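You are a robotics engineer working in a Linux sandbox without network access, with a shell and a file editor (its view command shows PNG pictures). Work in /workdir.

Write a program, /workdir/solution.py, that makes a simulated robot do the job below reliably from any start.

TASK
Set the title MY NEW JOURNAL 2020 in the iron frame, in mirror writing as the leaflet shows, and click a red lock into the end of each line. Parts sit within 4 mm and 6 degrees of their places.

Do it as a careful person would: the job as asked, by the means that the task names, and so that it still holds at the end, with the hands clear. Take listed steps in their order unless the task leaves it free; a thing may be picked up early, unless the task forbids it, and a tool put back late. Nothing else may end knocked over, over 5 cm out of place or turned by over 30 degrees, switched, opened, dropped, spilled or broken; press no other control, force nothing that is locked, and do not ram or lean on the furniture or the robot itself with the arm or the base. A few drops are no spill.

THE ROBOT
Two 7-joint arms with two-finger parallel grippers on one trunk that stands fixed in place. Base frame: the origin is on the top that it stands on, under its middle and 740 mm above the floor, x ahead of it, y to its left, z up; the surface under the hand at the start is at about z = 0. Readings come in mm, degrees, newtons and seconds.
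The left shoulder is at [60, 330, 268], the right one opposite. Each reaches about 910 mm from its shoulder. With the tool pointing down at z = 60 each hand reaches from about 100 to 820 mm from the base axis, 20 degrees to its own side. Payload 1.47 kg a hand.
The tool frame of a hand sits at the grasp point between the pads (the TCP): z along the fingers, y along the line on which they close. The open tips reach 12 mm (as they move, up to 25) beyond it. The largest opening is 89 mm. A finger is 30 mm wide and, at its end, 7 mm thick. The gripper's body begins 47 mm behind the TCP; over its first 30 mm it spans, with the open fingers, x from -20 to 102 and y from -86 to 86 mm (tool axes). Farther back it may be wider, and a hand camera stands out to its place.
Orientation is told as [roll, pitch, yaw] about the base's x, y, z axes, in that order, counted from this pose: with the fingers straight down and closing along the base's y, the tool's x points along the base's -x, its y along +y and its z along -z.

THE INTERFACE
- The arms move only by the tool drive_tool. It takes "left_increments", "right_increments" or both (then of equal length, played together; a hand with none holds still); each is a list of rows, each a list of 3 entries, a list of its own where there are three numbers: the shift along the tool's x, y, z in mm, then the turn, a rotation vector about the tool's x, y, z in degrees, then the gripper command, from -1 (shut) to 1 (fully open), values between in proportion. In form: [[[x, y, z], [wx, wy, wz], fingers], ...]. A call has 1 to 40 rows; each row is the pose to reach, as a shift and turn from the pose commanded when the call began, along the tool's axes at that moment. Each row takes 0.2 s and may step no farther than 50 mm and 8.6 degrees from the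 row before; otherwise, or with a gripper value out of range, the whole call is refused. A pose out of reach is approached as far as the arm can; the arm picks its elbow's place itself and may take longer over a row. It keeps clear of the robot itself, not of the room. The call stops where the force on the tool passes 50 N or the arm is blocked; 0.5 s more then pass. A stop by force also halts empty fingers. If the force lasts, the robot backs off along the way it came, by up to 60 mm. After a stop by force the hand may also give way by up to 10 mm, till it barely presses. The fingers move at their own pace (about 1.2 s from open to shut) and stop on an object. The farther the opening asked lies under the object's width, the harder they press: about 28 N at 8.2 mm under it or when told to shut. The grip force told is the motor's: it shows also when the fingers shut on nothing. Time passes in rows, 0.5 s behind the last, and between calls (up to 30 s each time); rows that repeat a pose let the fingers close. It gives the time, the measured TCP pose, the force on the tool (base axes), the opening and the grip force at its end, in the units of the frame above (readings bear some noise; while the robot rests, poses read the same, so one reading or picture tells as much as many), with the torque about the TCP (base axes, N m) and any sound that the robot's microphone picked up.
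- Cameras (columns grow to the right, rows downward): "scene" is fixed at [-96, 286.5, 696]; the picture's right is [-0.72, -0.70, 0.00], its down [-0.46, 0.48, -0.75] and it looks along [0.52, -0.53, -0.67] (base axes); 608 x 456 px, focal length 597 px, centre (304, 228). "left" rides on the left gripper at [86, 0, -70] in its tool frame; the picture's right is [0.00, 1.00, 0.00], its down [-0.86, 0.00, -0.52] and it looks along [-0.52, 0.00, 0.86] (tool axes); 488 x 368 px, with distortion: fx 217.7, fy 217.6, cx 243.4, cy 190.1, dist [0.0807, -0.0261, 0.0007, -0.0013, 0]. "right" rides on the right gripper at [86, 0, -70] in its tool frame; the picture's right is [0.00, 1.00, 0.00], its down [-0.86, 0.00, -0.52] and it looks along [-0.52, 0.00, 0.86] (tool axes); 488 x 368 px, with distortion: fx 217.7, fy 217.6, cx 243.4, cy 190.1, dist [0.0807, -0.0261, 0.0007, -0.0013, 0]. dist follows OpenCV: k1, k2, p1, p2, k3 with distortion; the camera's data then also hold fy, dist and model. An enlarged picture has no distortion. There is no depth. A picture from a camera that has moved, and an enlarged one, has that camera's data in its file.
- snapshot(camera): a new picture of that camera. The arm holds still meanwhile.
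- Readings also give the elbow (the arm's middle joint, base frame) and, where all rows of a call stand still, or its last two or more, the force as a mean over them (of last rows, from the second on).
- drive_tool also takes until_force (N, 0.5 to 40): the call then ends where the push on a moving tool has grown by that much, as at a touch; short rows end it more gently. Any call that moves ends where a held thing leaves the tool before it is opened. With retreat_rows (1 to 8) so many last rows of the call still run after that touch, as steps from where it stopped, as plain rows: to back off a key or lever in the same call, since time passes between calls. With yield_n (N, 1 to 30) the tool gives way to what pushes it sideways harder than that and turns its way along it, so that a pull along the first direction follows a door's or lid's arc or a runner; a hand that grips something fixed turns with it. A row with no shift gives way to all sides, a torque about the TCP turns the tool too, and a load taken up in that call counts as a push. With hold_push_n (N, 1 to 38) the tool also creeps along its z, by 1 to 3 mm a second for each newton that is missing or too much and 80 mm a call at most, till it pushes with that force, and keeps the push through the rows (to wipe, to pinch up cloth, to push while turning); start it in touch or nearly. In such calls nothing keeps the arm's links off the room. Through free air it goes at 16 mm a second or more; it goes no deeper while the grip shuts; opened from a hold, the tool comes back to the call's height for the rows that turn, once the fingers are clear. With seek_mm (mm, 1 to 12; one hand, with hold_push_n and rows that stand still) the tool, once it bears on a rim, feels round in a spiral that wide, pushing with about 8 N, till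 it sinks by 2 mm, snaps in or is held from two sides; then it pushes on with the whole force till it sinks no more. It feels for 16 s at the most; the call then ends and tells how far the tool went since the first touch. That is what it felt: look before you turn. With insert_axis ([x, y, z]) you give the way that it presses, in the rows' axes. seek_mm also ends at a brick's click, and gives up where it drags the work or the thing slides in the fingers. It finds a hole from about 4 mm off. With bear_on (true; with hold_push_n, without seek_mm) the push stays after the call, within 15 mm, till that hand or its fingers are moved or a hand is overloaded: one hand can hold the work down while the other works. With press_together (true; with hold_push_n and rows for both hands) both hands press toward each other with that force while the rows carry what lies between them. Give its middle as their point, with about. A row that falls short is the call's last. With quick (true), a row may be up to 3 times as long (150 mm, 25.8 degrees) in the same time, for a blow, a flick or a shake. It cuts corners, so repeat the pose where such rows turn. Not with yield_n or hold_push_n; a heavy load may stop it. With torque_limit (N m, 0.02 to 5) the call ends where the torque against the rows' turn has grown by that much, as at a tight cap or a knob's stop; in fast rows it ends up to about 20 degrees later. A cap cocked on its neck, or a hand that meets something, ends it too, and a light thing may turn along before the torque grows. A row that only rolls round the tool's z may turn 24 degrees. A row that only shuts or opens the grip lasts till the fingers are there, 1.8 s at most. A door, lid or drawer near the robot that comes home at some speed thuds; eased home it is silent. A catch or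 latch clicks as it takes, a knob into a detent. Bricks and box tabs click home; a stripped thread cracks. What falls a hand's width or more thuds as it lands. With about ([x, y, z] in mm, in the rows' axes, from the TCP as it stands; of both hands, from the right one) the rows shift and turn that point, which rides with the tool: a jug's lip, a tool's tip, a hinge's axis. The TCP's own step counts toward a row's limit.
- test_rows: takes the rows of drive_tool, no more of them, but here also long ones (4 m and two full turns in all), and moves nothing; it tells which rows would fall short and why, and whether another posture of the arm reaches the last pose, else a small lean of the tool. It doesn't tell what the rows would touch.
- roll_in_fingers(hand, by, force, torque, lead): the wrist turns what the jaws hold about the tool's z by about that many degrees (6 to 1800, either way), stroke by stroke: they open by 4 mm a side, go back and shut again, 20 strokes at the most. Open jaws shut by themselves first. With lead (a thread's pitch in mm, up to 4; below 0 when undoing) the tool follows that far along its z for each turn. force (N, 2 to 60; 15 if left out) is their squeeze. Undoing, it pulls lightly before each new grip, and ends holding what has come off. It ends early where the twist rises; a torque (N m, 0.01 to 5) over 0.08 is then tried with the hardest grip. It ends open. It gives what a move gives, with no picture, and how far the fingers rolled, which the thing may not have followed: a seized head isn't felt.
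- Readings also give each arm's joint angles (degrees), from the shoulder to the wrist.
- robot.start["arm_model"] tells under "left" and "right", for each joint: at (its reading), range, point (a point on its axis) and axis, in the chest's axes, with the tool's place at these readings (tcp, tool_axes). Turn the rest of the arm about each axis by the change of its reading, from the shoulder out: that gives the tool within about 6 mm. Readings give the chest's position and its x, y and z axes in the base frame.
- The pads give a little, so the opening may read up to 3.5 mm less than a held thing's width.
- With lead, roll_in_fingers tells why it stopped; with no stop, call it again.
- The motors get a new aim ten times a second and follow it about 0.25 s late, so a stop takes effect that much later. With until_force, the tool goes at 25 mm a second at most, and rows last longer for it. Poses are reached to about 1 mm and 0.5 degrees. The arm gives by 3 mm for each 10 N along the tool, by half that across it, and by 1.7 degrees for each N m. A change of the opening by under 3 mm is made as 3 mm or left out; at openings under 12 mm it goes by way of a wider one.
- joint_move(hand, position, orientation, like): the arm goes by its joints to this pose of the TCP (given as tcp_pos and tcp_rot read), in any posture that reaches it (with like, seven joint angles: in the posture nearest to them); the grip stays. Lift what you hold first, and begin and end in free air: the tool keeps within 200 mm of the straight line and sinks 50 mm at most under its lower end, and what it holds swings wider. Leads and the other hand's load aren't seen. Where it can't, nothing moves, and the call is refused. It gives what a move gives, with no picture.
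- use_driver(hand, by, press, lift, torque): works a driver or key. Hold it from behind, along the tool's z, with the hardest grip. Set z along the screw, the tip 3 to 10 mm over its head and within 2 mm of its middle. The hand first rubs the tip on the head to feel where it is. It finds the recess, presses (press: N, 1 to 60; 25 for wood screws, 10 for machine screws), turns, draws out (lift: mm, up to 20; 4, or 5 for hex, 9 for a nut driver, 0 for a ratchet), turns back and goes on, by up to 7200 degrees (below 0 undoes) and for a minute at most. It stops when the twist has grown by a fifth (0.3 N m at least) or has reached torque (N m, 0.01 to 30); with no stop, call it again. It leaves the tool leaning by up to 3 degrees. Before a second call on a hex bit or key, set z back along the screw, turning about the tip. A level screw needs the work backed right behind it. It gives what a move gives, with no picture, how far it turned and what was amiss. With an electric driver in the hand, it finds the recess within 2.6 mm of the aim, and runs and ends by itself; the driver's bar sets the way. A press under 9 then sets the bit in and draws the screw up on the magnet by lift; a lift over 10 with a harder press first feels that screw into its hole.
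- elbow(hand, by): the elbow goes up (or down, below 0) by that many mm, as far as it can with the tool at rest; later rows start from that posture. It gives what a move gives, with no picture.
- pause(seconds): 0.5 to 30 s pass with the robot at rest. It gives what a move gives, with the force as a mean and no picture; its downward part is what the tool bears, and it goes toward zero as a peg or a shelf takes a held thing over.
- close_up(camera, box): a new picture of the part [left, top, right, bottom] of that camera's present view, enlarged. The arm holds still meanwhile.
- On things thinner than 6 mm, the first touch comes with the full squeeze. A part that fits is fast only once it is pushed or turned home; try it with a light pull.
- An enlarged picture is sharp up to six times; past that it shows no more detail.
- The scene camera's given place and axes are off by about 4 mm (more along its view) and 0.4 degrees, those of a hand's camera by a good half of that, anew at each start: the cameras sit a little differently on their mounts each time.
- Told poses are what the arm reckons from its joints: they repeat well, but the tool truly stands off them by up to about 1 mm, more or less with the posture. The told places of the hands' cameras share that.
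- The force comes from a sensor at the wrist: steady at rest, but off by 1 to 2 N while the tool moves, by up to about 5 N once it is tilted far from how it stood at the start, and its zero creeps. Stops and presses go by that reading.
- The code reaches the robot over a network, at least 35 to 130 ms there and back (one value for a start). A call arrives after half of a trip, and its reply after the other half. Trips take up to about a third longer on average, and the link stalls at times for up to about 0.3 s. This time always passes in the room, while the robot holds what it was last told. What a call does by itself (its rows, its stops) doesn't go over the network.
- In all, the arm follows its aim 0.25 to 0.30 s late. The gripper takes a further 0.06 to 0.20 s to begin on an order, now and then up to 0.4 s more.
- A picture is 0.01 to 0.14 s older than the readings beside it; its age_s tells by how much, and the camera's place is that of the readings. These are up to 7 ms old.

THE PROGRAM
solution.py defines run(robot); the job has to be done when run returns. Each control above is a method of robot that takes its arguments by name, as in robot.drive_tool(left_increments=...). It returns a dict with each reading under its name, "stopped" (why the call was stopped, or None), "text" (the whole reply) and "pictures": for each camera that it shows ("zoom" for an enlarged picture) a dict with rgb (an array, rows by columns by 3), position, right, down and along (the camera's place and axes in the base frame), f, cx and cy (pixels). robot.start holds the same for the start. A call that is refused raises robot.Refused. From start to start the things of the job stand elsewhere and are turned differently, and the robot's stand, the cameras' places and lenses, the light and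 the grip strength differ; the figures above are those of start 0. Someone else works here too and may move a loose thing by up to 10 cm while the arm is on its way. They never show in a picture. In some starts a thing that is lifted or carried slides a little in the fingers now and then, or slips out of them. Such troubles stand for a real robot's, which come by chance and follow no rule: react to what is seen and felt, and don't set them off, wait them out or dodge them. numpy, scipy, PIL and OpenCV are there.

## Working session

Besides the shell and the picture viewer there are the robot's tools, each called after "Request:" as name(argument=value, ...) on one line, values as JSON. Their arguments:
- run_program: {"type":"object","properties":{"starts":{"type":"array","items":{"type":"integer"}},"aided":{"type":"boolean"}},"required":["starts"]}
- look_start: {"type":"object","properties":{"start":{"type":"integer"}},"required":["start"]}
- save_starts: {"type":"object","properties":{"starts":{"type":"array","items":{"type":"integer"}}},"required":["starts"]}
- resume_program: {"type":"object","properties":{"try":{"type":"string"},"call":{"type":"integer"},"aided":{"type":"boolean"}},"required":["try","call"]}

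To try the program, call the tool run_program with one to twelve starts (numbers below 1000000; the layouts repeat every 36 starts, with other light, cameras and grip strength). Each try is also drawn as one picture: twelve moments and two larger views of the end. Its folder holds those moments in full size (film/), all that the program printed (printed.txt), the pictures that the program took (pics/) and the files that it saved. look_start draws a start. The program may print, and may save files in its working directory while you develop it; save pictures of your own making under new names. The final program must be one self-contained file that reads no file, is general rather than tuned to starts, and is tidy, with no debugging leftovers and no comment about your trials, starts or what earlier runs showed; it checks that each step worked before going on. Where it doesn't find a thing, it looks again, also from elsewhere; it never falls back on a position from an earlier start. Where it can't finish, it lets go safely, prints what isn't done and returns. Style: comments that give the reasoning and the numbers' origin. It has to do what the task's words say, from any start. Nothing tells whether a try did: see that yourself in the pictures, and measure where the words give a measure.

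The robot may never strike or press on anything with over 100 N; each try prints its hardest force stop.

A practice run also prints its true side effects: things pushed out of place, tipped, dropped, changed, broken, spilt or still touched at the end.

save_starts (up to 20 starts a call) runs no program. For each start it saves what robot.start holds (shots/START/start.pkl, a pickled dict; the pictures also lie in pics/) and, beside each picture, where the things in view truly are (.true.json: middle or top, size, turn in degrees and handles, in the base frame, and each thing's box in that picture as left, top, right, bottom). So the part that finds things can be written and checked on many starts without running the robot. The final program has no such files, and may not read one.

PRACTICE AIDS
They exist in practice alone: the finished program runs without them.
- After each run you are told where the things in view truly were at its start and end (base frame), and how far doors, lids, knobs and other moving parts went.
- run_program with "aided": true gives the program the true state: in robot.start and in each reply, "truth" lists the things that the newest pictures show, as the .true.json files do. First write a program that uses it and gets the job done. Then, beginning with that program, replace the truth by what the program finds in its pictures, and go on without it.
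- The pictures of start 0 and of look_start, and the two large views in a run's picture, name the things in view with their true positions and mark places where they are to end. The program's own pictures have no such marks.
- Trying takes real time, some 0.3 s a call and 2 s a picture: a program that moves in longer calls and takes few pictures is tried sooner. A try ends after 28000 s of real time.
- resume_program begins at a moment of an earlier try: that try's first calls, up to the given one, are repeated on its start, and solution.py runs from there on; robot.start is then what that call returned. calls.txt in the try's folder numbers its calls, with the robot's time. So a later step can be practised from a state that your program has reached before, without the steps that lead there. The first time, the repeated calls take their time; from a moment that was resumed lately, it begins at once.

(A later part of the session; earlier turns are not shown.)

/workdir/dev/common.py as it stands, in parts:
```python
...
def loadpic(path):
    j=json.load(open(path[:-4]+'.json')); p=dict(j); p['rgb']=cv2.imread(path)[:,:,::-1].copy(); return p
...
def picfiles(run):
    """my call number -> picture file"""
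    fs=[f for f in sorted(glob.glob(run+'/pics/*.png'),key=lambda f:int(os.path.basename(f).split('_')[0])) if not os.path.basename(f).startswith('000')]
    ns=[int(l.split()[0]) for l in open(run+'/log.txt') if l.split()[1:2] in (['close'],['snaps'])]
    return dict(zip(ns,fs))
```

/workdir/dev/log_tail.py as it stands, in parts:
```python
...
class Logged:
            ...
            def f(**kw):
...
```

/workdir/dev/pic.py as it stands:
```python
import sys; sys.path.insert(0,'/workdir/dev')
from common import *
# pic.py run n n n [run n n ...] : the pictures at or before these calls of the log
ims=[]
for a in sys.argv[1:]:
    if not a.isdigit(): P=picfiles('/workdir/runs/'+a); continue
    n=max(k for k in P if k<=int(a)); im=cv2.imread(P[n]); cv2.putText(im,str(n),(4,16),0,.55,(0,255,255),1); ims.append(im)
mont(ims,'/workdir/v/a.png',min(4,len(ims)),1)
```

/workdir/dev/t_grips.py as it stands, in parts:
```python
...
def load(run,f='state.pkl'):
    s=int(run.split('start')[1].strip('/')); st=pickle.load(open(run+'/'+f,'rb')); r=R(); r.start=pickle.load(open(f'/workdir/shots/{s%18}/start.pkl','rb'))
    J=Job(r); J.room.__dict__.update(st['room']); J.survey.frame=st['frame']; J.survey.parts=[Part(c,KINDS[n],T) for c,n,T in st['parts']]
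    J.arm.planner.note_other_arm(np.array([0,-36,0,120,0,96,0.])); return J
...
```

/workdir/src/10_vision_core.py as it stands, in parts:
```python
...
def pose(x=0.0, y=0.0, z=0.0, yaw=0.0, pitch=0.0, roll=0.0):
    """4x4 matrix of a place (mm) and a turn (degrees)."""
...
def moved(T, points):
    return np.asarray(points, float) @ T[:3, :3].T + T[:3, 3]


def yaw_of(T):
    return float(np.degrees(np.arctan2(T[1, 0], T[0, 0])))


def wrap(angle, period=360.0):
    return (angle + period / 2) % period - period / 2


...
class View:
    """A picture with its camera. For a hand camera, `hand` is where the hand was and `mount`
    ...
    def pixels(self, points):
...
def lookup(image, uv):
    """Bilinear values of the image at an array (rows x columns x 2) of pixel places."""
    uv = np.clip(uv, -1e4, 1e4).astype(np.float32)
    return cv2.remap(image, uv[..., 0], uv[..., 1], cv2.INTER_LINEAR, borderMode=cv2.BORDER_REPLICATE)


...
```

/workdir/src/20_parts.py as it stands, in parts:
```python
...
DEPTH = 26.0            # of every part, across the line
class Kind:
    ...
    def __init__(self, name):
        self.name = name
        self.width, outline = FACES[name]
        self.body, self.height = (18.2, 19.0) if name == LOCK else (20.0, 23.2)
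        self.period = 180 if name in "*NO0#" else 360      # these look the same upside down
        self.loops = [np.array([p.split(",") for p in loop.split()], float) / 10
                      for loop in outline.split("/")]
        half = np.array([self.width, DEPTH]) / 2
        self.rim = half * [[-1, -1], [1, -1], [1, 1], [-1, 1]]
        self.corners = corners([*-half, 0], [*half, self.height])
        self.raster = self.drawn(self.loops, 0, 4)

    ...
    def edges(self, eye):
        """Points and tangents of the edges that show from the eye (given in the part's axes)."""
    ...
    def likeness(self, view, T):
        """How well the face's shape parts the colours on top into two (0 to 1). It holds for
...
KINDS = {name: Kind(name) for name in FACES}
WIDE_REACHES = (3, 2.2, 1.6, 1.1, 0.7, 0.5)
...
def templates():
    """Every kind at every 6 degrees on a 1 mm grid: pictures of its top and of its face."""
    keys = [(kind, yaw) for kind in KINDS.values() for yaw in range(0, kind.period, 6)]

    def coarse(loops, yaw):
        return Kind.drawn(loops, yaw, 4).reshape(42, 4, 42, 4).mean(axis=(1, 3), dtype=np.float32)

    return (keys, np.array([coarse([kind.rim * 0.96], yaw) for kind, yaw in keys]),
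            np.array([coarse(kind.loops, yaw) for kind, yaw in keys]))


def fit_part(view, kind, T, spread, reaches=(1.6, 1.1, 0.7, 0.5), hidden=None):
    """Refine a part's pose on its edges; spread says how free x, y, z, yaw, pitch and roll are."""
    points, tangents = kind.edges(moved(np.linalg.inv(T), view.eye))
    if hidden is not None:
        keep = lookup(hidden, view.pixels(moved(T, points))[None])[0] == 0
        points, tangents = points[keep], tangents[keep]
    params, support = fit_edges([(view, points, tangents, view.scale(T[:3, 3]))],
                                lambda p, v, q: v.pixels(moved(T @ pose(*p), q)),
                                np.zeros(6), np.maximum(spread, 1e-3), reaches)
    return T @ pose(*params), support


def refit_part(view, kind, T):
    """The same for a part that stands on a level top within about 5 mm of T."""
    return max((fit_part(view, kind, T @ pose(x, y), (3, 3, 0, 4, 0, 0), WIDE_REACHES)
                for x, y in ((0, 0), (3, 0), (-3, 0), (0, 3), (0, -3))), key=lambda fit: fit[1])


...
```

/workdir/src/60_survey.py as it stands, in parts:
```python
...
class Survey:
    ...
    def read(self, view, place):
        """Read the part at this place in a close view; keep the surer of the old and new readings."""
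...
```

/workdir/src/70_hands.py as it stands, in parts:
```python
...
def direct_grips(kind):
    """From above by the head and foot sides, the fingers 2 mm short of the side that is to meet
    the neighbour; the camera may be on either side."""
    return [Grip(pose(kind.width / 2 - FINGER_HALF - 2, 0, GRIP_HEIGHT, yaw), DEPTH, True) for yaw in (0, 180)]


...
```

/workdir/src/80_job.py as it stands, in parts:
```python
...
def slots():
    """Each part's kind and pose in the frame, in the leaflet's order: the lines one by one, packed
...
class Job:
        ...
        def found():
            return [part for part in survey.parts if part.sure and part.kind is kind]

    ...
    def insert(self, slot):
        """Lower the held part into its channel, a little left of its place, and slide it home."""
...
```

View /workdir/v/a.png

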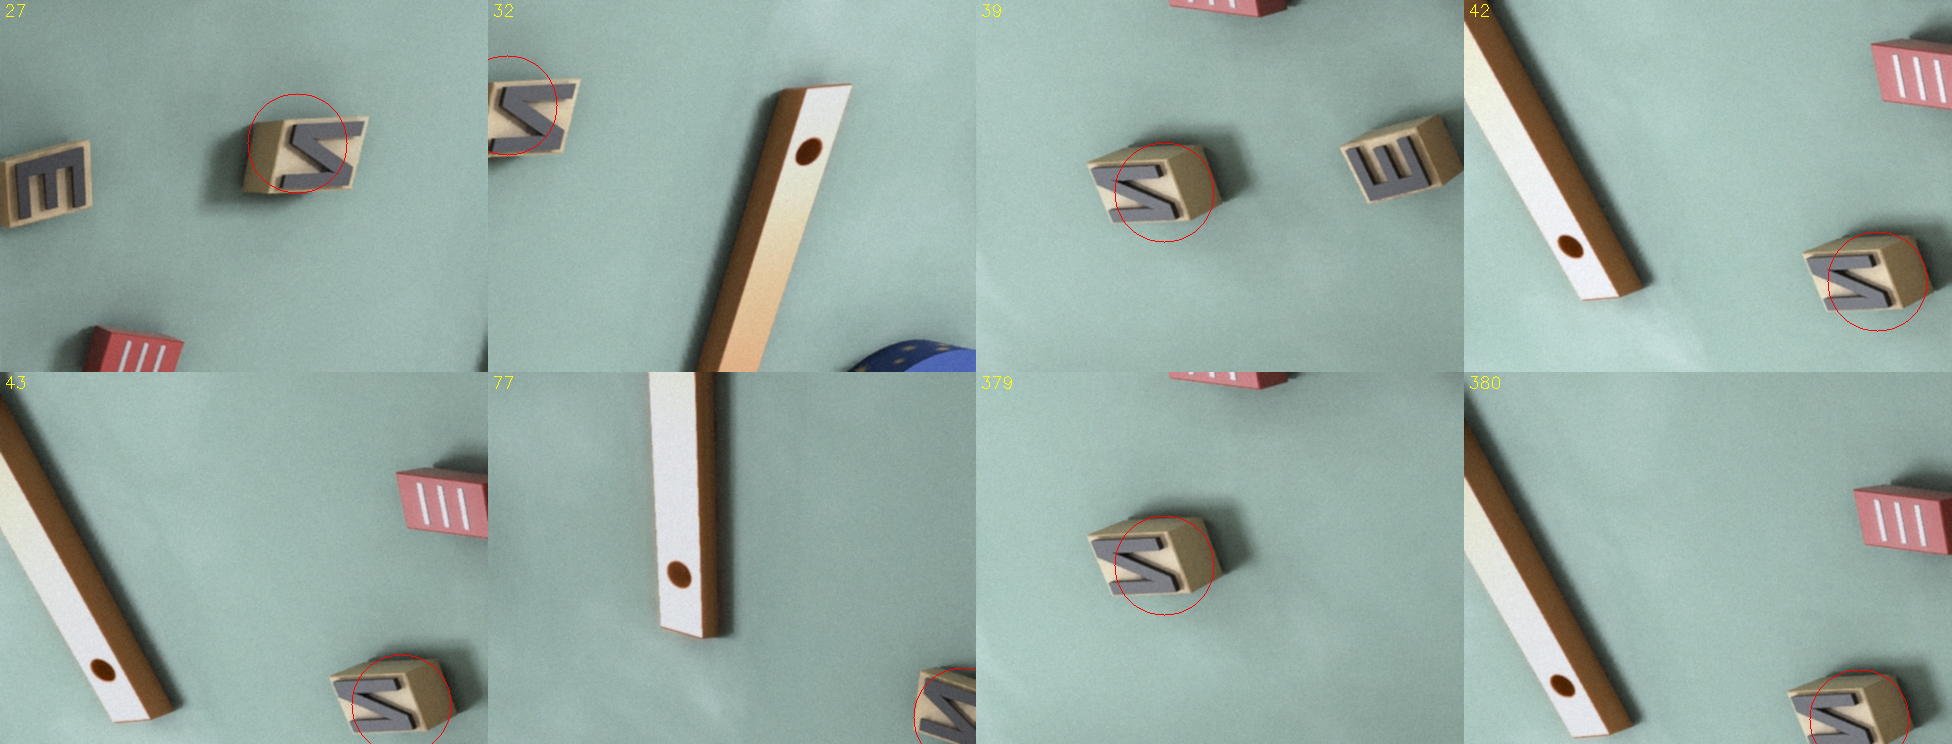

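```bash
cd /workdir; grep -A27 "PART R" runs/016_start3/log.txt | cut -c1-130 | sed 's/ q\[.*STOP/ STOP/; s/ q\[.*//' | tail -19; for s in 0 1 2 3 5; do grep -h "# held" runs/016_start$s/log.txt | cut -c11- | tr -d '[]' | awk '{printf "%s/%s ", $2, $4}'; echo; grep -h "# down" runs/016_start$s/log.txt | awk '{printf "%s ", $5}'; echo; done
```

```text
345 drive t487 [244.4,-66.2,80.1] [-0.1,0.0,-124.8] F[-0.2,-0.1,-0.1] w26.0 by[-0.0,0.0,-44.0]
346 joint t489 [377.0,-167.5,80.2] [-0.1,0.2,-90.5] F[-0.3,0.0,-0.2] w26.0
347 pause t490 [376.7,-167.1,80.3] [-0.1,0.2,-90.4] F[-0.2,0.1,-0.1] w26.0
348 close
   # held 0.74 [ 2.9 -0.3 -1.1]
349 snaps
   # frame 0.98 [ 0.26 -0.37 -0.03]
   # seen [ 1.42  1.37 -1.36] -0.17 0.8 aim-meas [-0.13 -0.68  0.2 ]
350 drive t493 [375.3,-165.4,57.2] [-0.1,0.2,-90.4] F[-0.3,-0.2,0.1] w26.0 by[2.1,-1.3,23.3]
351 drive t498 [375.6,-165.5,44.3] [0.0,0.1,-90.4] F[-0.8,-0.2,2.6] w26.0 by[-0.1,0.0,14.5]
   # down 0 0 5.0
352 drive t499 [375.6,-165.5,44.3] [0.0,0.1,-90.4] F[-0.9,-0.2,2.6] w26.0 by[0.0,-0.0,-1.0]
353 drive t502 [375.5,-170.0,44.2] [-0.1,0.1,-90.5] F[-0.2,-0.4,0.4] w26.0 by[-8.0,-0.0,-0.0] STOP touch
   # slid -0.68
354 drive t503 [375.7,-169.8,43.2] [-0.1,0.1,-90.4] F[-0.1,-0.4,0.0] w32.0 by[-0.0,-0.0,-0.0]
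355 drive t504 [375.3,-169.6,80.2] [0.0,0.2,-90.4] F[-0.3,-0.1,-0.1] w32.0 by[0.1,-0.1,-36.0]
356 pause t505 [375.2,-169.6,79.7] [-0.1,0.1,-90.4] F[-0.2,-0.2,-0.1] w32.0
357 close
   # seated 0.87 0.79 [-2.7 -0.5  0.8]
1./-1.6 2.3/-1.5 1.6/-2. -1.2/-0.3 -0.6/0.6 -1.5/-1.3 0.2/-0.2 1./-1.3 -1.9/-0.5 -0.7/-0.8 2.7/-1.1 -0.4/-0.1 1.6/-1.8 1.6/-0.6 -0.3/0. 0.6/-1.1 -0.3/-0.3 -1.3/-0.9 2.1/-2.1 1.9/-1.9 
6.9 5.0 6.2 7.5 8.1 6.8 15.2 15.9 7.4 6.7 15.3 15.0 15.1 16.1 6.9 7.2 14.2 5.0 7.5 6.0 8.1 7.6 7.0 7.5 8.5 7.4 7.1 
1./-2.2 1.5/-2.5 2.9/-2.5 1.6/-2.8 -0.3/-0.6 -0.9/-1.4 -0./-1.2 1.7/-1.7 -1.9/-1.5 1.3/-2.2 -1.8/-1.5 1.6/-2.2 -1.3/-1.2 0.2/0.3 1.5/-0.6 -1.5/-0.2 0.3/-0.9 3.2/-2. -1.3/-1.4 -1.4/-2.4 
13.9 13.7 6.2 5.0 5.0 5.0 7.8 7.1 7.4 6.5 6.6 6.3 7.6 5.0 14.6 6.9 14.9 15.5 7.1 7.9 8.2 15.4 16.4 7.3 7.0 14.2 14.9 8.5 12.7 
-2.3/-3.6 -2.9/-3.7 -2.5/-4.4 -2.1/-3.7 -2./-2.4 -2.6/-4.1 3.3/-3.8 -2.5/-3.3 3.7/-4. -2./-3.6 -2.8/-3.8 4.9/-4.5 3.6/-4.2 -1./-2.6 -2.2/-3.1 -2.8/-2.3 -2.4/-2.8 4.5/-5.3 -3.2/-3.6 5.6/-5.2 
15.4 16.5 7.7 14.8 15.3 7.1 6.6 15.4 15.8 7.5 8.5 6.8 7.5 15.7 16.6 15.6 16.5 7.6 7.3 15.4 16.2 7.8 15.2 15.2 7.2 6.6 6.6 7.5 6.0 15.5 16.2 7.9 14.7 15.1 6.2 5.7 14.0 14.5 8.8 12.0 
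2.5/-1.5 1.1/-1.4 -2.2/-1.2 -2./-0.5 2.9/-1.3 -2.1/-0.8 0.5/-0.8 2.1/-1.1 1./-2.7 2.9/-1.1 
6.9 6.7 6.8 7.7 6.3 6.8 7.2 7.2 7.1 5.0 
0.5/-1.5 1.1/-1.8 -0.2/-1.4 -0.6/-1.4 1.4/-1.7 -1.4/-0.7 -0./-0.8 0.8/-1.3 -1.4/-1. -0.3/-0.3 1.3/-2.3 -0.7/-0.7 -0.2/-1.5 0.9/0. 1.5/-1.2 -0.3/0.4 1.9/-1.7 -2.2/-1.8 2.1/-1.6 2.2/-1.7 
6.1 5.9 6.9 6.8 5.0 7.5 7.2 7.0 15.4 15.9 7.2 7.9 5.0 15.2 16.1 7.3 15.1 16.0 14.8 16.0 14.9 14.8 15.8 7.1 8.4 7.7 8.1 15.1 16.2 7.4 7.5 7.4 7.1 
```

```bash
cd /workdir; grep -E "^(70[0-9]|71[0-2]|75[6-9]|76[0-6]) " runs/016_start2/log.txt | cut -c1-190 | sed 's/ q\[.*STOP/ STOP/; s/ q\[.*//'; python3 dev/pic.py 016_start2 701 757 767
```

```text
700 pause t986 [326.5,-35.3,81.2] [0.3,0.0,89.5] F[-0.5,0.1,-0.2] w26.0
701 close
702 snaps
703 drive t987 [326.2,-38.3,80.8] [0.3,0.0,89.5] F[-0.7,0.0,0.2] w26.0 by[3.2,0.2,-0.7]
704 drive t990 [325.9,-38.2,57.0] [0.3,0.0,89.5] F[-0.7,-0.1,-0.1] w26.0 by[-0.0,-0.1,24.7]
705 drive t993 [326.3,-43.7,56.7] [0.3,-0.1,89.5] F[-0.8,2.0,0.0] w26.0 by[9.4,0.0,0.0] STOP touch
706 drive t996 [326.1,-44.6,58.0] [0.1,-0.6,89.7] F[-1.1,2.7,-0.1] w26.0 by[4.4,0.0,0.0] STOP touch
707 drive t996 [326.2,-43.7,56.7] [0.2,0.0,89.7] F[-0.5,1.7,0.1] w26.0 by[-1.2,-0.0,-0.0]
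708 drive t999 [325.9,-43.3,51.0] [0.2,0.1,89.7] F[-0.7,1.1,0.1] w26.0 by[-0.0,-0.1,14.5] STOP touch
709 drive t1000 [326.4,-43.7,52.0] [0.2,0.0,89.7] F[-1.3,2.0,-0.4] w26.0 by[0.0,-0.6,-0.8]
710 drive t1001 [326.3,-43.5,51.5] [0.2,0.1,89.7] F[-1.2,1.0,0.3] w26.0 by[-0.0,-0.1,9.8] STOP touch
711 drive t1002 [325.7,-43.5,52.7] [0.2,0.0,89.7] F[-0.4,1.7,-0.5] w26.0 by[-0.0,1.2,-0.8]
712 drive t1005 [325.4,-43.4,45.8] [0.2,0.1,89.7] F[-0.3,1.3,0.6] w26.0 by[-0.0,-0.1,10.3] STOP touch
756 pause t1068 [278.9,-54.3,80.4] [-0.1,-0.2,-90.4] F[-0.6,0.1,-0.1] w26.0
757 close
758 snaps
759 drive t1069 [278.5,-50.1,80.6] [-0.2,2.9,-90.4] F[-0.8,-0.1,-0.2] w26.0 by[4.1,0.1,-0.7]
760 drive t1072 [280.0,-50.4,61.1] [-0.2,2.9,-90.3] F[-0.4,-0.1,0.1] w26.0 by[-1.0,0.0,19.9]
761 drive t1076 [279.0,-59.7,61.3] [-0.2,2.9,-90.4] F[-0.6,0.0,0.0] w26.0 by[-9.4,-0.0,-0.5]
762 drive t1077 [279.0,-59.6,61.3] [-0.2,2.9,-90.4] F[-0.7,0.0,0.1] w26.0 by[1.2,0.0,0.1]
763 drive t1080 [279.4,-59.1,53.8] [-0.2,2.9,-90.4] F[-0.4,0.2,0.7] w26.0 by[-0.8,0.0,14.5] STOP touch
764 drive t1082 [279.4,-59.1,53.7] [-0.2,2.8,-90.4] F[-0.6,0.1,0.3] w32.0 by[-0.0,-0.0,-0.0]
765 drive t1083 [279.1,-59.6,89.9] [-0.1,2.9,-90.4] F[-0.9,-0.1,-0.1] w32.0 by[1.9,-0.1,-36.0]
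766 pause t1084 [279.1,-59.4,89.6] [-0.2,2.8,-90.4] F[-0.8,-0.1,-0.1] w32.0
```

View /workdir/v/a.png

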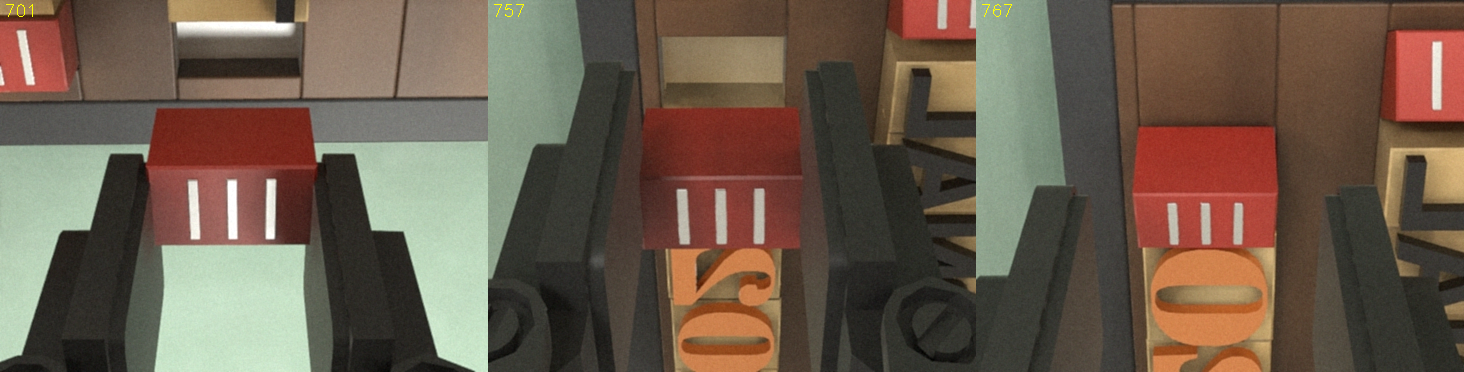

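```bash
cd /workdir; for s in 0 1 5; do awk '/PART #/{f=1} f' runs/016_start$s/log.txt | awk '/# seen/{g=1;n=0;print "--"; next} /# seated/{g=0} g&&/drive/&&/w26|w25/{print}' | sed -E 's/^[0-9]+ drive t[0-9]+ //; s/ w2[0-9.]+//; s/ q\[[^]]*\]//; s/STOP touch/T/' | awk '{print $1,$3,$4,$5}' | head -${N:-15}; done
```

```text
--   
[416.4,-56.9,57.4] F[0.1,-0.5,-0.1] by[1.9,-0.5,23.3] 
[416.7,-61.4,57.5] F[-0.1,1.6,-0.2] by[9.4,0.0,-0.0] T
[416.6,-61.6,58.5] F[0.0,2.1,-0.3] by[4.8,0.0,-0.0] T
[416.8,-61.1,57.3] F[0.0,1.3,-0.1] by[-1.2,-0.0,0.0] 
[416.6,-59.9,46.2] F[-0.2,0.8,0.6] by[0.1,0.0,14.5] T
--   
[369.3,-51.1,58.0] F[-0.1,-0.5,0.0] by[2.2,0.4,22.4] 
[369.5,-60.2,57.7] F[-0.1,-0.4,-0.2] by[-9.4,0.0,0.0] 
[369.5,-58.4,58.9] F[-0.1,-0.4,-0.2] by[1.2,-0.0,-0.0] 
[369.3,-58.9,46.0] F[-0.2,-0.4,0.8] by[-0.0,-0.1,14.5] T
--   
[322.3,-71.5,58.7] F[-0.1,-0.6,-0.2] by[2.2,0.8,22.3] 
[323.2,-81.3,58.1] F[0.0,0.6,0.0] by[-9.4,0.0,-0.0] 
[322.9,-79.6,57.8] F[-0.1,-0.4,-0.2] by[1.2,-0.0,0.0] 
--   
[401.8,-135.6,80.3] F[0.2,0.1,0.5] by[4.0,0.9,-0.1] 
[401.5,-135.7,58.2] F[0.3,0.6,0.5] by[0.1,0.0,22.7] 
[403.2,-144.9,57.7] F[0.0,0.8,0.5] by[-9.4,-0.0,0.0] 
[402.5,-144.0,57.4] F[-0.1,0.7,0.7] by[1.2,0.0,-0.0] 
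[402.6,-143.8,45.4] F[0.0,0.4,1.1] by[0.1,-0.0,14.5] T
--   
[355.9,-146.2,57.1] F[0.2,0.4,0.8] by[1.4,-1.2,23.6] 
[356.8,-151.8,57.1] F[0.0,2.5,0.7] by[9.4,0.0,-0.0] T
[356.0,-151.3,56.8] F[0.5,0.9,0.6] by[-1.2,-0.0,-0.0] 
[356.7,-150.8,51.6] F[0.5,0.6,0.5] by[-0.0,0.0,14.5] T
[356.9,-151.3,52.5] F[-0.2,1.6,0.4] by[0.0,-0.6,-0.8] 
[357.0,-151.1,52.3] F[0.2,1.1,1.0] by[-0.0,0.0,10.0] T
[356.4,-151.4,53.3] F[0.8,1.9,0.3] by[-0.0,1.2,-0.8] 
[355.8,-151.1,45.9] F[0.6,0.8,1.1] by[-0.0,0.0,10.7] T
--   
[422.9,-391.2,79.7] F[0.4,-0.1,-0.1] by[3.3,-1.2,0.3] 
[422.9,-391.8,57.4] F[0.4,-0.2,0.2] by[0.0,-0.0,22.4] 
[422.6,-396.3,58.1] F[0.5,2.0,-0.1] by[9.4,-0.0,-0.0] T
[422.6,-396.8,57.8] F[0.3,2.4,0.3] by[4.6,-0.0,-0.0] T
[422.7,-396.8,57.7] F[0.5,2.7,0.3] by[4.1,-0.0,-0.0] T
[422.7,-396.5,57.7] F[0.4,1.7,0.2] by[-1.2,0.0,0.0] 
[422.6,-395.8,45.8] F[0.6,0.4,0.7] by[0.0,-0.0,14.5] T
--   
[376.2,-384.1,57.3] F[0.4,-0.1,0.2] by[1.8,1.2,23.0] 
[375.9,-393.8,57.8] F[0.4,-0.3,0.0] by[-9.4,0.0,0.0] 
[376.2,-392.3,57.8] F[0.5,-0.4,0.0] by[1.2,-0.0,-0.0] 
[375.8,-392.1,45.4] F[0.5,-0.2,0.6] by[-0.0,-0.1,14.5] T
--   
[329.1,-402.9,58.0] F[0.5,-0.5,0.2] by[2.3,1.4,22.5] 
```

```bash
cd /workdir; cat > dev/t_inset.py <<'E'
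import sys; sys.path.insert(0,'/workdir/dev')
from t_grips import *
np.set_printoptions(precision=2)
data=[]
for s in (0,1,3,5):
    run=f'/workdir/runs/016_start{s}'; P=picfiles(run); mount=pickle.load(open(run+'/state.pkl','rb'))['mount']; L=open(run+'/log.txt').read().split('\n'); fr=pickle.load(open(run+'/state.pkl','rb'))['frame']
    for i,l in enumerate(L):
        if 'PART' in l: name=l.split()[-1]
        if '# held' in l:
            v=View(loadpic(P[int(L[i-1].split()[0])]),mount); k=KINDS[name]; side=int(abs(wrap(yaw_of(v.hand)-yaw_of(fr)))>90)
            data.append((v,k,v.hand@np.linalg.inv(direct_grips(k)[side].hand),side))
rims={n:k.rim.copy() for n,k in KINDS.items()}; loops={n:[l.copy() for l in k.loops] for n,k in KINDS.items()}
for ix,iy,sc in ((0,0,1),(0.25,0.25,1),(0,0.25,1),(0.25,0.25,0.985),(0,0.25,0.985)):
    for n,k in KINDS.items(): k.rim=rims[n]-np.sign(rims[n])*[ix,iy]; k.loops=[l*sc for l in loops[n]]
    R=[]
    for v,k,E,side in data:
        T,s=max((fit_part(v,k,E@pose(x),(3,1,3,0.4,4,0.2),WIDE_REACHES) for x in (0,-2,2)),key=lambda f:f[1]); D=np.linalg.inv(E)@T; sg=1-2*side
        R.append((k.name=='#',k.name in '20',s,D[0,3]*sg,D[1,3]*sg,D[2,3],np.degrees(D[0,2])*sg))
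    R=np.array(R,float)
    print(ix,iy,sc,*['%s %s±%s'%(t,R[m,2:].mean(0),R[m,3:].std(0)) for t,m in (('let',(R[:,0]+R[:,1])==0),('fig',R[:,1]>0),('lock',R[:,0]>0))],sep='\n   ')
E
python3 dev/t_inset.py
```

```text
0
   0
   1
   let [ 0.72  1.28 -0.08 -1.32 -0.22]±[0.79 0.29 0.71 0.72]
   fig [ 0.68  0.73 -0.12 -0.55 -1.45]±[0.82 0.32 0.65 0.35]
   lock [ 0.82  1.95 -0.08 -1.75 -1.23]±[0.56 0.3  0.42 1.65]
0.25
   0.25
   1
   let [ 0.76  0.35 -0.11 -0.36 -0.3 ]±[0.76 0.27 0.57 0.48]
   fig [ 0.72  0.13 -0.09 -0.15 -0.74]±[0.73 0.29 0.49 0.43]
   lock [ 0.85  0.64 -0.11 -0.2  -1.93]±[0.43 0.29 0.37 1.63]
0
   0.25
   1
   let [ 0.72  0.88 -0.12 -0.75 -0.75]±[0.74 0.27 0.61 0.69]
   fig [ 0.72  0.66 -0.08 -0.43 -1.63]±[0.76 0.3  0.54 0.23]
   lock [ 0.79  1.09 -0.11 -0.68 -1.51]±[0.4  0.29 0.4  1.72]
0.25
   0.25
   0.985
   let [ 0.72  0.2  -0.09 -0.09 -0.6 ]±[0.78 0.27 0.69 0.59]
   fig [ 0.66 -0.1  -0.06  0.33 -1.52]±[0.78 0.31 0.61 0.47]
   lock [ 0.83  0.53 -0.11 -0.06 -1.96]±[0.45 0.29 0.39 1.63]
0
   0.25
   0.985
   let [ 0.72  0.77 -0.1  -0.48 -1.16]±[0.8  0.27 0.78 0.83]
   fig [ 0.7   0.44 -0.05  0.02 -2.14]±[0.83 0.3  0.71 0.19]
   lock [ 0.75  0.97 -0.11 -0.52 -1.56]±[0.42 0.29 0.34 1.74]
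```

```bash
cd /workdir; for s in 0 1 2 5; do grep -E "w0\.[0-9] by\[[-0-9.]*,[-0-9.]*,10\.0\]" runs/016_start$s/log.txt | awk '{print $4}' | cut -d, -f3 | tr '\n' ' '; done; echo; python3 - <<'E'
def sub(p,a,b):
    s=open(p).read(); assert s.count(a)==1,(p,a,s.count(a)); open(p,'w').write(s.replace(a,b))
p='src/20_parts.py'
sub(p,"self.rim = half * [[-1, -1], [1, -1], [1, 1], [-1, 1]]","self.rim = (half - 0.3) * [[-1, -1], [1, -1], [1, 1], [-1, 1]]     # the edges are bevelled")
sub(p,"kind.rim * 0.96","kind.rim * 0.98")
sub(p,'''def fit_part(view, kind, T, spread, reaches=(1.6, 1.1, 0.7, 0.5), hidden=None):
    """Refine a part's pose on its edges; spread says how free x, y, z, yaw, pitch and roll are."""
    points, tangents = kind.edges(moved(np.linalg.inv(T), view.eye))
    if hidden is not None:
        keep = lookup(hidden, view.pixels(moved(T, points))[None])[0] == 0
        points, tangents = points[keep], tangents[keep]
''','''def fit_part(view, kind, T, spread, reaches=(1.6, 1.1, 0.7, 0.5), top_only=False):
    """Refine a part's pose on its edges; spread says how free x, y, z, yaw, pitch and roll are.
    Also gives the share of the edges that were found."""
    points, tangents = kind.edges(moved(np.linalg.inv(T), view.eye))
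    if top_only:
        points, tangents = (values[points[:, 2] >= kind.body] for values in (points, tangents))
''')
sub(p,'''def refit_part(view, kind, T):''','''def refit_part(view, kind, T, top_only=False):''')
sub(p,'''(3, 3, 0, 4, 0, 0), WIDE_REACHES)''','''(3, 3, 0, 4, 0, 0), WIDE_REACHES, top_only)''')
E
cat > dev/t_seat.py <<'E'
import sys; sys.path.insert(0,'/workdir/dev')
from t_grips import *
np.set_printoptions(precision=1)
for run in sys.argv[1:]:
    run='/workdir/runs/'+run; P=picfiles(run); st=pickle.load(open(run+'/state.pkl','rb')); L=open(run+'/log.txt').read().split('\n'); k=-1; out=[]; W=[]
    for i,l in enumerate(L):
        if 'PART' in l: k+=1
        if '# seated' in l:
            v=View(loadpic(P[int(L[i-1].split()[0])]),st['mount']); kind,slot=slots()[k]; E=st['frame']@slot@pose(z=kind.name=='#')
            T,s=refit_part(v,kind,E,True); D=np.linalg.inv(E)@T
            out.append('%s %.2f %.2f %.1f,%.1f'%(kind.name,s,kind.likeness(v,T),*D[:2,3]))
            ray=(v.eye-E[:3,3])/(v.eye-E[:3,3])[2]
            W.append([refit_part(v,kind,pose(*ray*-9)@E,True)[1],refit_part(v,kind,E@pose(z=20,pitch=15)@pose(z=-20),True)[1]])
    print(run[-6:],' | '.join(out),'wrong max',np.max(W,0)*100,np.median(W,0)*100)
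E
python3 dev/t_seat.py 016_start0 016_start1 016_start2 016_start3
```

```text
52.8] 52.6] 52.7] 52.9] 52.6] 52.8] 53.1] 56.8] 52.4] 52.7] 52.7] 
start0 M 0.70 0.87 -0.9,0.0 | Y 0.53 0.90 -0.4,-0.6 | * 0.57 0.75 -0.8,-0.4 | N 0.69 0.57 -1.2,0.0 | E 0.80 0.55 -1.3,-0.4 | W 0.65 0.63 -1.8,0.1 | J 0.70 0.59 -0.9,-0.1 | O 0.66 0.89 -0.7,-0.4 | U 0.64 0.58 -1.1,-0.6 | R 0.69 0.54 -1.3,0.1 | N 0.79 0.82 -0.6,-0.1 | A 0.69 0.63 -1.3,-0.2 | L 0.61 0.91 -1.7,-0.6 | 2 0.68 0.79 -0.4,-0.6 | 0 0.55 0.47 -0.8,0.3 | 2 0.65 0.78 -0.5,-0.3 | 0 0.59 0.52 -0.8,-0.2 | # 0.75 0.81 -1.8,0.0 | # 0.59 0.59 1.8,-0.1 | # 0.57 0.66 1.7,-0.2 wrong max [71.4 78.1] [50.  50.4]
start1 M 0.74 0.86 -0.9,-0.6 | Y 0.62 0.92 -1.0,-0.2 | * 0.57 0.75 -0.8,-0.0 | N 0.77 0.87 -0.9,0.1 | E 0.86 0.62 -1.3,-0.3 | W 0.73 0.63 -1.4,-0.0 | J 0.79 0.61 -0.7,-0.3 | O 0.66 0.90 -0.9,-0.1 | U 0.75 0.58 -0.8,-0.2 | R 0.74 0.88 -0.7,-0.2 | N 0.74 0.59 -1.3,-0.0 | A 0.67 0.91 -1.1,0.0 | L 0.77 0.82 -1.3,0.0 | 2 0.72 0.58 -0.9,0.0 | 0 0.59 0.86 -0.6,0.3 | 2 0.68 0.64 -1.0,0.2 | 0 0.65 0.86 -0.9,0.4 | # 0.57 0.85 -1.1,0.0 | # 0.81 0.82 0.3,-0.4 | # 0.95 0.83 -1.4,0.1 wrong max [70.9 76.5] [48.3 50.8]
start2 M 0.74 0.56 0.1,-0.8 | Y 0.82 0.68 0.3,-0.9 | * 0.85 0.72 -0.1,-0.7 | N 0.74 0.61 0.3,-1.1 | E 0.85 0.61 -0.7,-1.1 | W 0.84 0.63 -0.1,-1.3 | J 0.77 0.85 0.3,0.5 | O 0.73 0.62 0.6,-0.8 | U 0.78 0.89 -0.3,-0.1 | R 0.80 0.51 0.3,-1.3 | N 0.77 0.58 0.4,-1.5 | A 0.83 0.90 -0.9,-0.9 | L 0.80 0.89 -0.3,-1.0 | 2 0.82 0.61 1.5,-0.5 | 0 0.81 0.67 1.4,-0.9 | 2 0.84 0.33 0.8,-1.5 | 0 0.85 0.37 1.0,-1.1 | # 0.88 0.84 -0.6,-0.9 | # 0.62 0.19 -1.4,-1.7 | # 0.52 0.57 5.3,-1.4 wrong max [65.8 79.3] [55.2 58.3]
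start3 M 0.69 0.85 -0.4,0.1 | Y 0.54 0.89 -0.2,-0.5 | * 0.75 0.75 -0.9,-0.2 | N 0.69 0.57 -1.0,-0.1 | E 0.64 0.59 1.8,-0.4 | W 0.66 0.62 -1.1,-0.0 | J 0.59 0.23 0.1,2.5 | O 0.65 0.88 0.0,-0.5 | U 0.74 0.88 0.1,-0.9 | R 0.65 0.80 -2.6,-0.5 wrong max [70.7 70.3] [58.1 57.2]
```

```bash
cd /workdir; python3 - <<'E'
def sub(p,a,b):
    s=open(p).read(); assert s.count(a)==1,(p,a,s.count(a)); open(p,'w').write(s.replace(a,b))
p='src/20_parts.py'
sub(p,", top_only=False):\n    \"\"\"Refine","):\n    \"\"\"Refine")
sub(p,'''    if top_only:
        points, tangents = (values[points[:, 2] >= kind.body] for values in (points, tangents))
''','')
sub(p,'''def refit_part(view, kind, T, top_only=False):''','''def refit_part(view, kind, T):''')
sub(p,'''WIDE_REACHES, top_only)''','''WIDE_REACHES)''')
E
cat > dev/t_seat.py <<'E'
import sys; sys.path.insert(0,'/workdir/dev')
from t_grips import *
np.set_printoptions(precision=1)
def fit(v,kind,E):
    fits=[fit_part(v,kind,E@pose(x,y),(2,1.5,0.3,2,0.5,0.5)) for x,y in ((0,0),(-2,0),(2,0),(0,1.5),(0,-1.5))]
    return max(((s*kind.likeness(v,T),s,T) for T,s in fits),key=lambda f:f[0])
for run in sys.argv[1:]:
    run='/workdir/runs/'+run; P=picfiles(run); st=pickle.load(open(run+'/state.pkl','rb')); L=open(run+'/log.txt').read().split('\n'); k=-1; out=[]; W=[]
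    for i,l in enumerate(L):
        if 'PART' in l: k+=1
        if '# seated' in l:
            v=View(loadpic(P[int(L[i-1].split()[0])]),st['mount']); kind,slot=slots()[k]; E=st['frame']@slot@pose(z=kind.name=='#')
            c,s,T=fit(v,kind,E); D=np.linalg.inv(E)@T
            out.append('%s %.0f/%.0f %.1f'%(kind.name,100*c,100*s,D[0,3]))
            W.append([fit(v,kind,e)[0] for e in (pose(z=-9)@E,E@pose(z=-3)@pose(z=5,pitch=15)@pose(z=-5),E@pose(z=-3)@pose(z=5,pitch=-15)@pose(z=-5),E@pose(z=-4,roll=19))])
    print(run[-6:],' | '.join(out),'wrong max',np.max(W,0)*100,np.median(W,0)*100)
E
python3 dev/t_seat.py 016_start0 016_start1 016_start2 016_start3
```

```text
start0 M 68/81 -0.9 | Y 62/71 -0.3 | * 47/61 -1.0 | N 31/55 -1.2 | E 39/72 -1.3 | W 38/61 -1.9 | J 39/63 -0.5 | O 59/68 -0.8 | U 31/55 -1.1 | R 32/62 -1.2 | N 59/72 -0.4 | A 37/60 -1.4 | L 64/71 -1.5 | 2 59/73 -0.7 | 0 29/61 -0.6 | 2 57/71 -0.7 | 0 33/65 -0.8 | # 49/61 -1.7 | # 38/46 -0.5 | # 36/43 -0.4 wrong max [35.9 33.4 30.3  9.2] [ 4.9 11.  13.4  2. ]
start1 M 60/71 -0.6 | Y 65/70 -0.9 | * 50/66 -1.0 | N 63/75 -0.9 | E 41/67 -1.3 | W 43/69 -1.4 | J 43/70 -0.6 | O 63/71 -0.9 | U 38/67 -0.7 | R 65/75 -0.8 | N 35/60 -1.3 | A 64/70 -1.1 | L 53/65 -1.3 | 2 37/66 -0.6 | 0 56/65 -0.6 | 2 39/62 -0.9 | 0 67/77 -0.9 | # 38/45 -1.2 | # 48/58 0.4 | # 56/67 -1.4 wrong max [22.4 44.  35.3  5.8] [ 6.5  7.8 14.5  1.7]
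start2 M 42/72 0.4 | Y 49/73 0.3 | * 53/74 0.0 | N 39/63 0.4 | E 43/71 -0.7 | W 47/75 -0.1 | J 69/80 0.5 | O 45/68 0.8 | U 66/73 -0.7 | R 35/67 0.3 | N 36/65 0.3 | A 66/74 -1.0 | L 67/75 -0.2 | 2 47/77 1.5 | 0 49/73 1.2 | 2 24/73 1.0 | 0 28/75 0.8 | # 68/82 -0.7 | # 10/52 -1.3 | # 12/42 2.6 wrong max [16.  62.6 34.6 14.8] [ 8.5  5.9 17.6  2.9]
start3 M 62/76 -0.3 | Y 61/70 -0.2 | * 50/67 -1.1 | N 32/57 -1.1 | E 47/59 -0.5 | W 39/66 -1.3 | J 57/68 0.1 | O 55/62 0.0 | U 67/77 0.1 | R 44/54 -2.8 wrong max [25.9 42.8 29.2 23.6] [ 4.7 25.1  9.6  1.1]
```

```bash
cd /workdir; cat > dev/t_inset2.py <<'E'
import sys; sys.path.insert(0,'/workdir/dev')
from t_grips import *
np.set_printoptions(precision=2)
data=[]; seat=[]
for s in (0,1,3,5):
    run=f'/workdir/runs/016_start{s}'; P=picfiles(run); st=pickle.load(open(run+'/state.pkl','rb')); L=open(run+'/log.txt').read().split('\n'); k=-1
    for i,l in enumerate(L):
        if 'PART' in l: name=l.split()[-1]; k+=1
        if l.split()[1:2]==['close'] and any(' test_' in x for x in L[i-2:i]) and len(data)<20*(s+1):
            v=View(loadpic(P[int(l.split()[0])]),st['mount']); c=[T for c,n,T in st['parts'] if n==name and np.linalg.norm(T[:2,3]-v.hand[:2,3])<20]
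            if c: data.append((v,KINDS[name],refit_part(v,KINDS[name],c[0])[0]))
        if '# seated' in l: seat.append((View(loadpic(P[int(L[i-1].split()[0])]),st['mount']),KINDS[name],st['frame']@slots()[k][1]@pose(-0.8)))
for ins in (0,0.15,0.3):
    for n,k in KINDS.items(): k.rim=(np.array([k.width,DEPTH])/2-ins)*[[-1,-1],[1,-1],[1,1],[-1,1]]
    for t,D in (('hover',data),('seat',seat)):
        R=[]
        for v,k,E in D:
            T,s=fit_part(v,k,E,(2,2,0,2,0,0)); T2,s2=fit_part(v,k,E,(3,3,3,2,0,0)); R.append((s,s2,(T2-E)[2,3]))
        print(ins,t,len(R),np.mean(R,0),np.std(R,0))
E
python3 dev/t_inset2.py
```

```text
0 hover 70 [0.84 0.84 0.53] [0.14 0.14 0.35]
0 seat 70 [0.72 0.76 1.08] [0.09 0.06 0.63]
0.15 hover 70 [0.72 0.82 1.65] [0.12 0.14 0.55]
0.15 seat 70 [0.61 0.75 2.18] [0.07 0.06 0.74]
0.3 hover 70 [0.64 0.76 2.67] [0.11 0.14 0.89]
0.3 seat 70 [0.58 0.69 3.24] [0.08 0.07 0.97]
```

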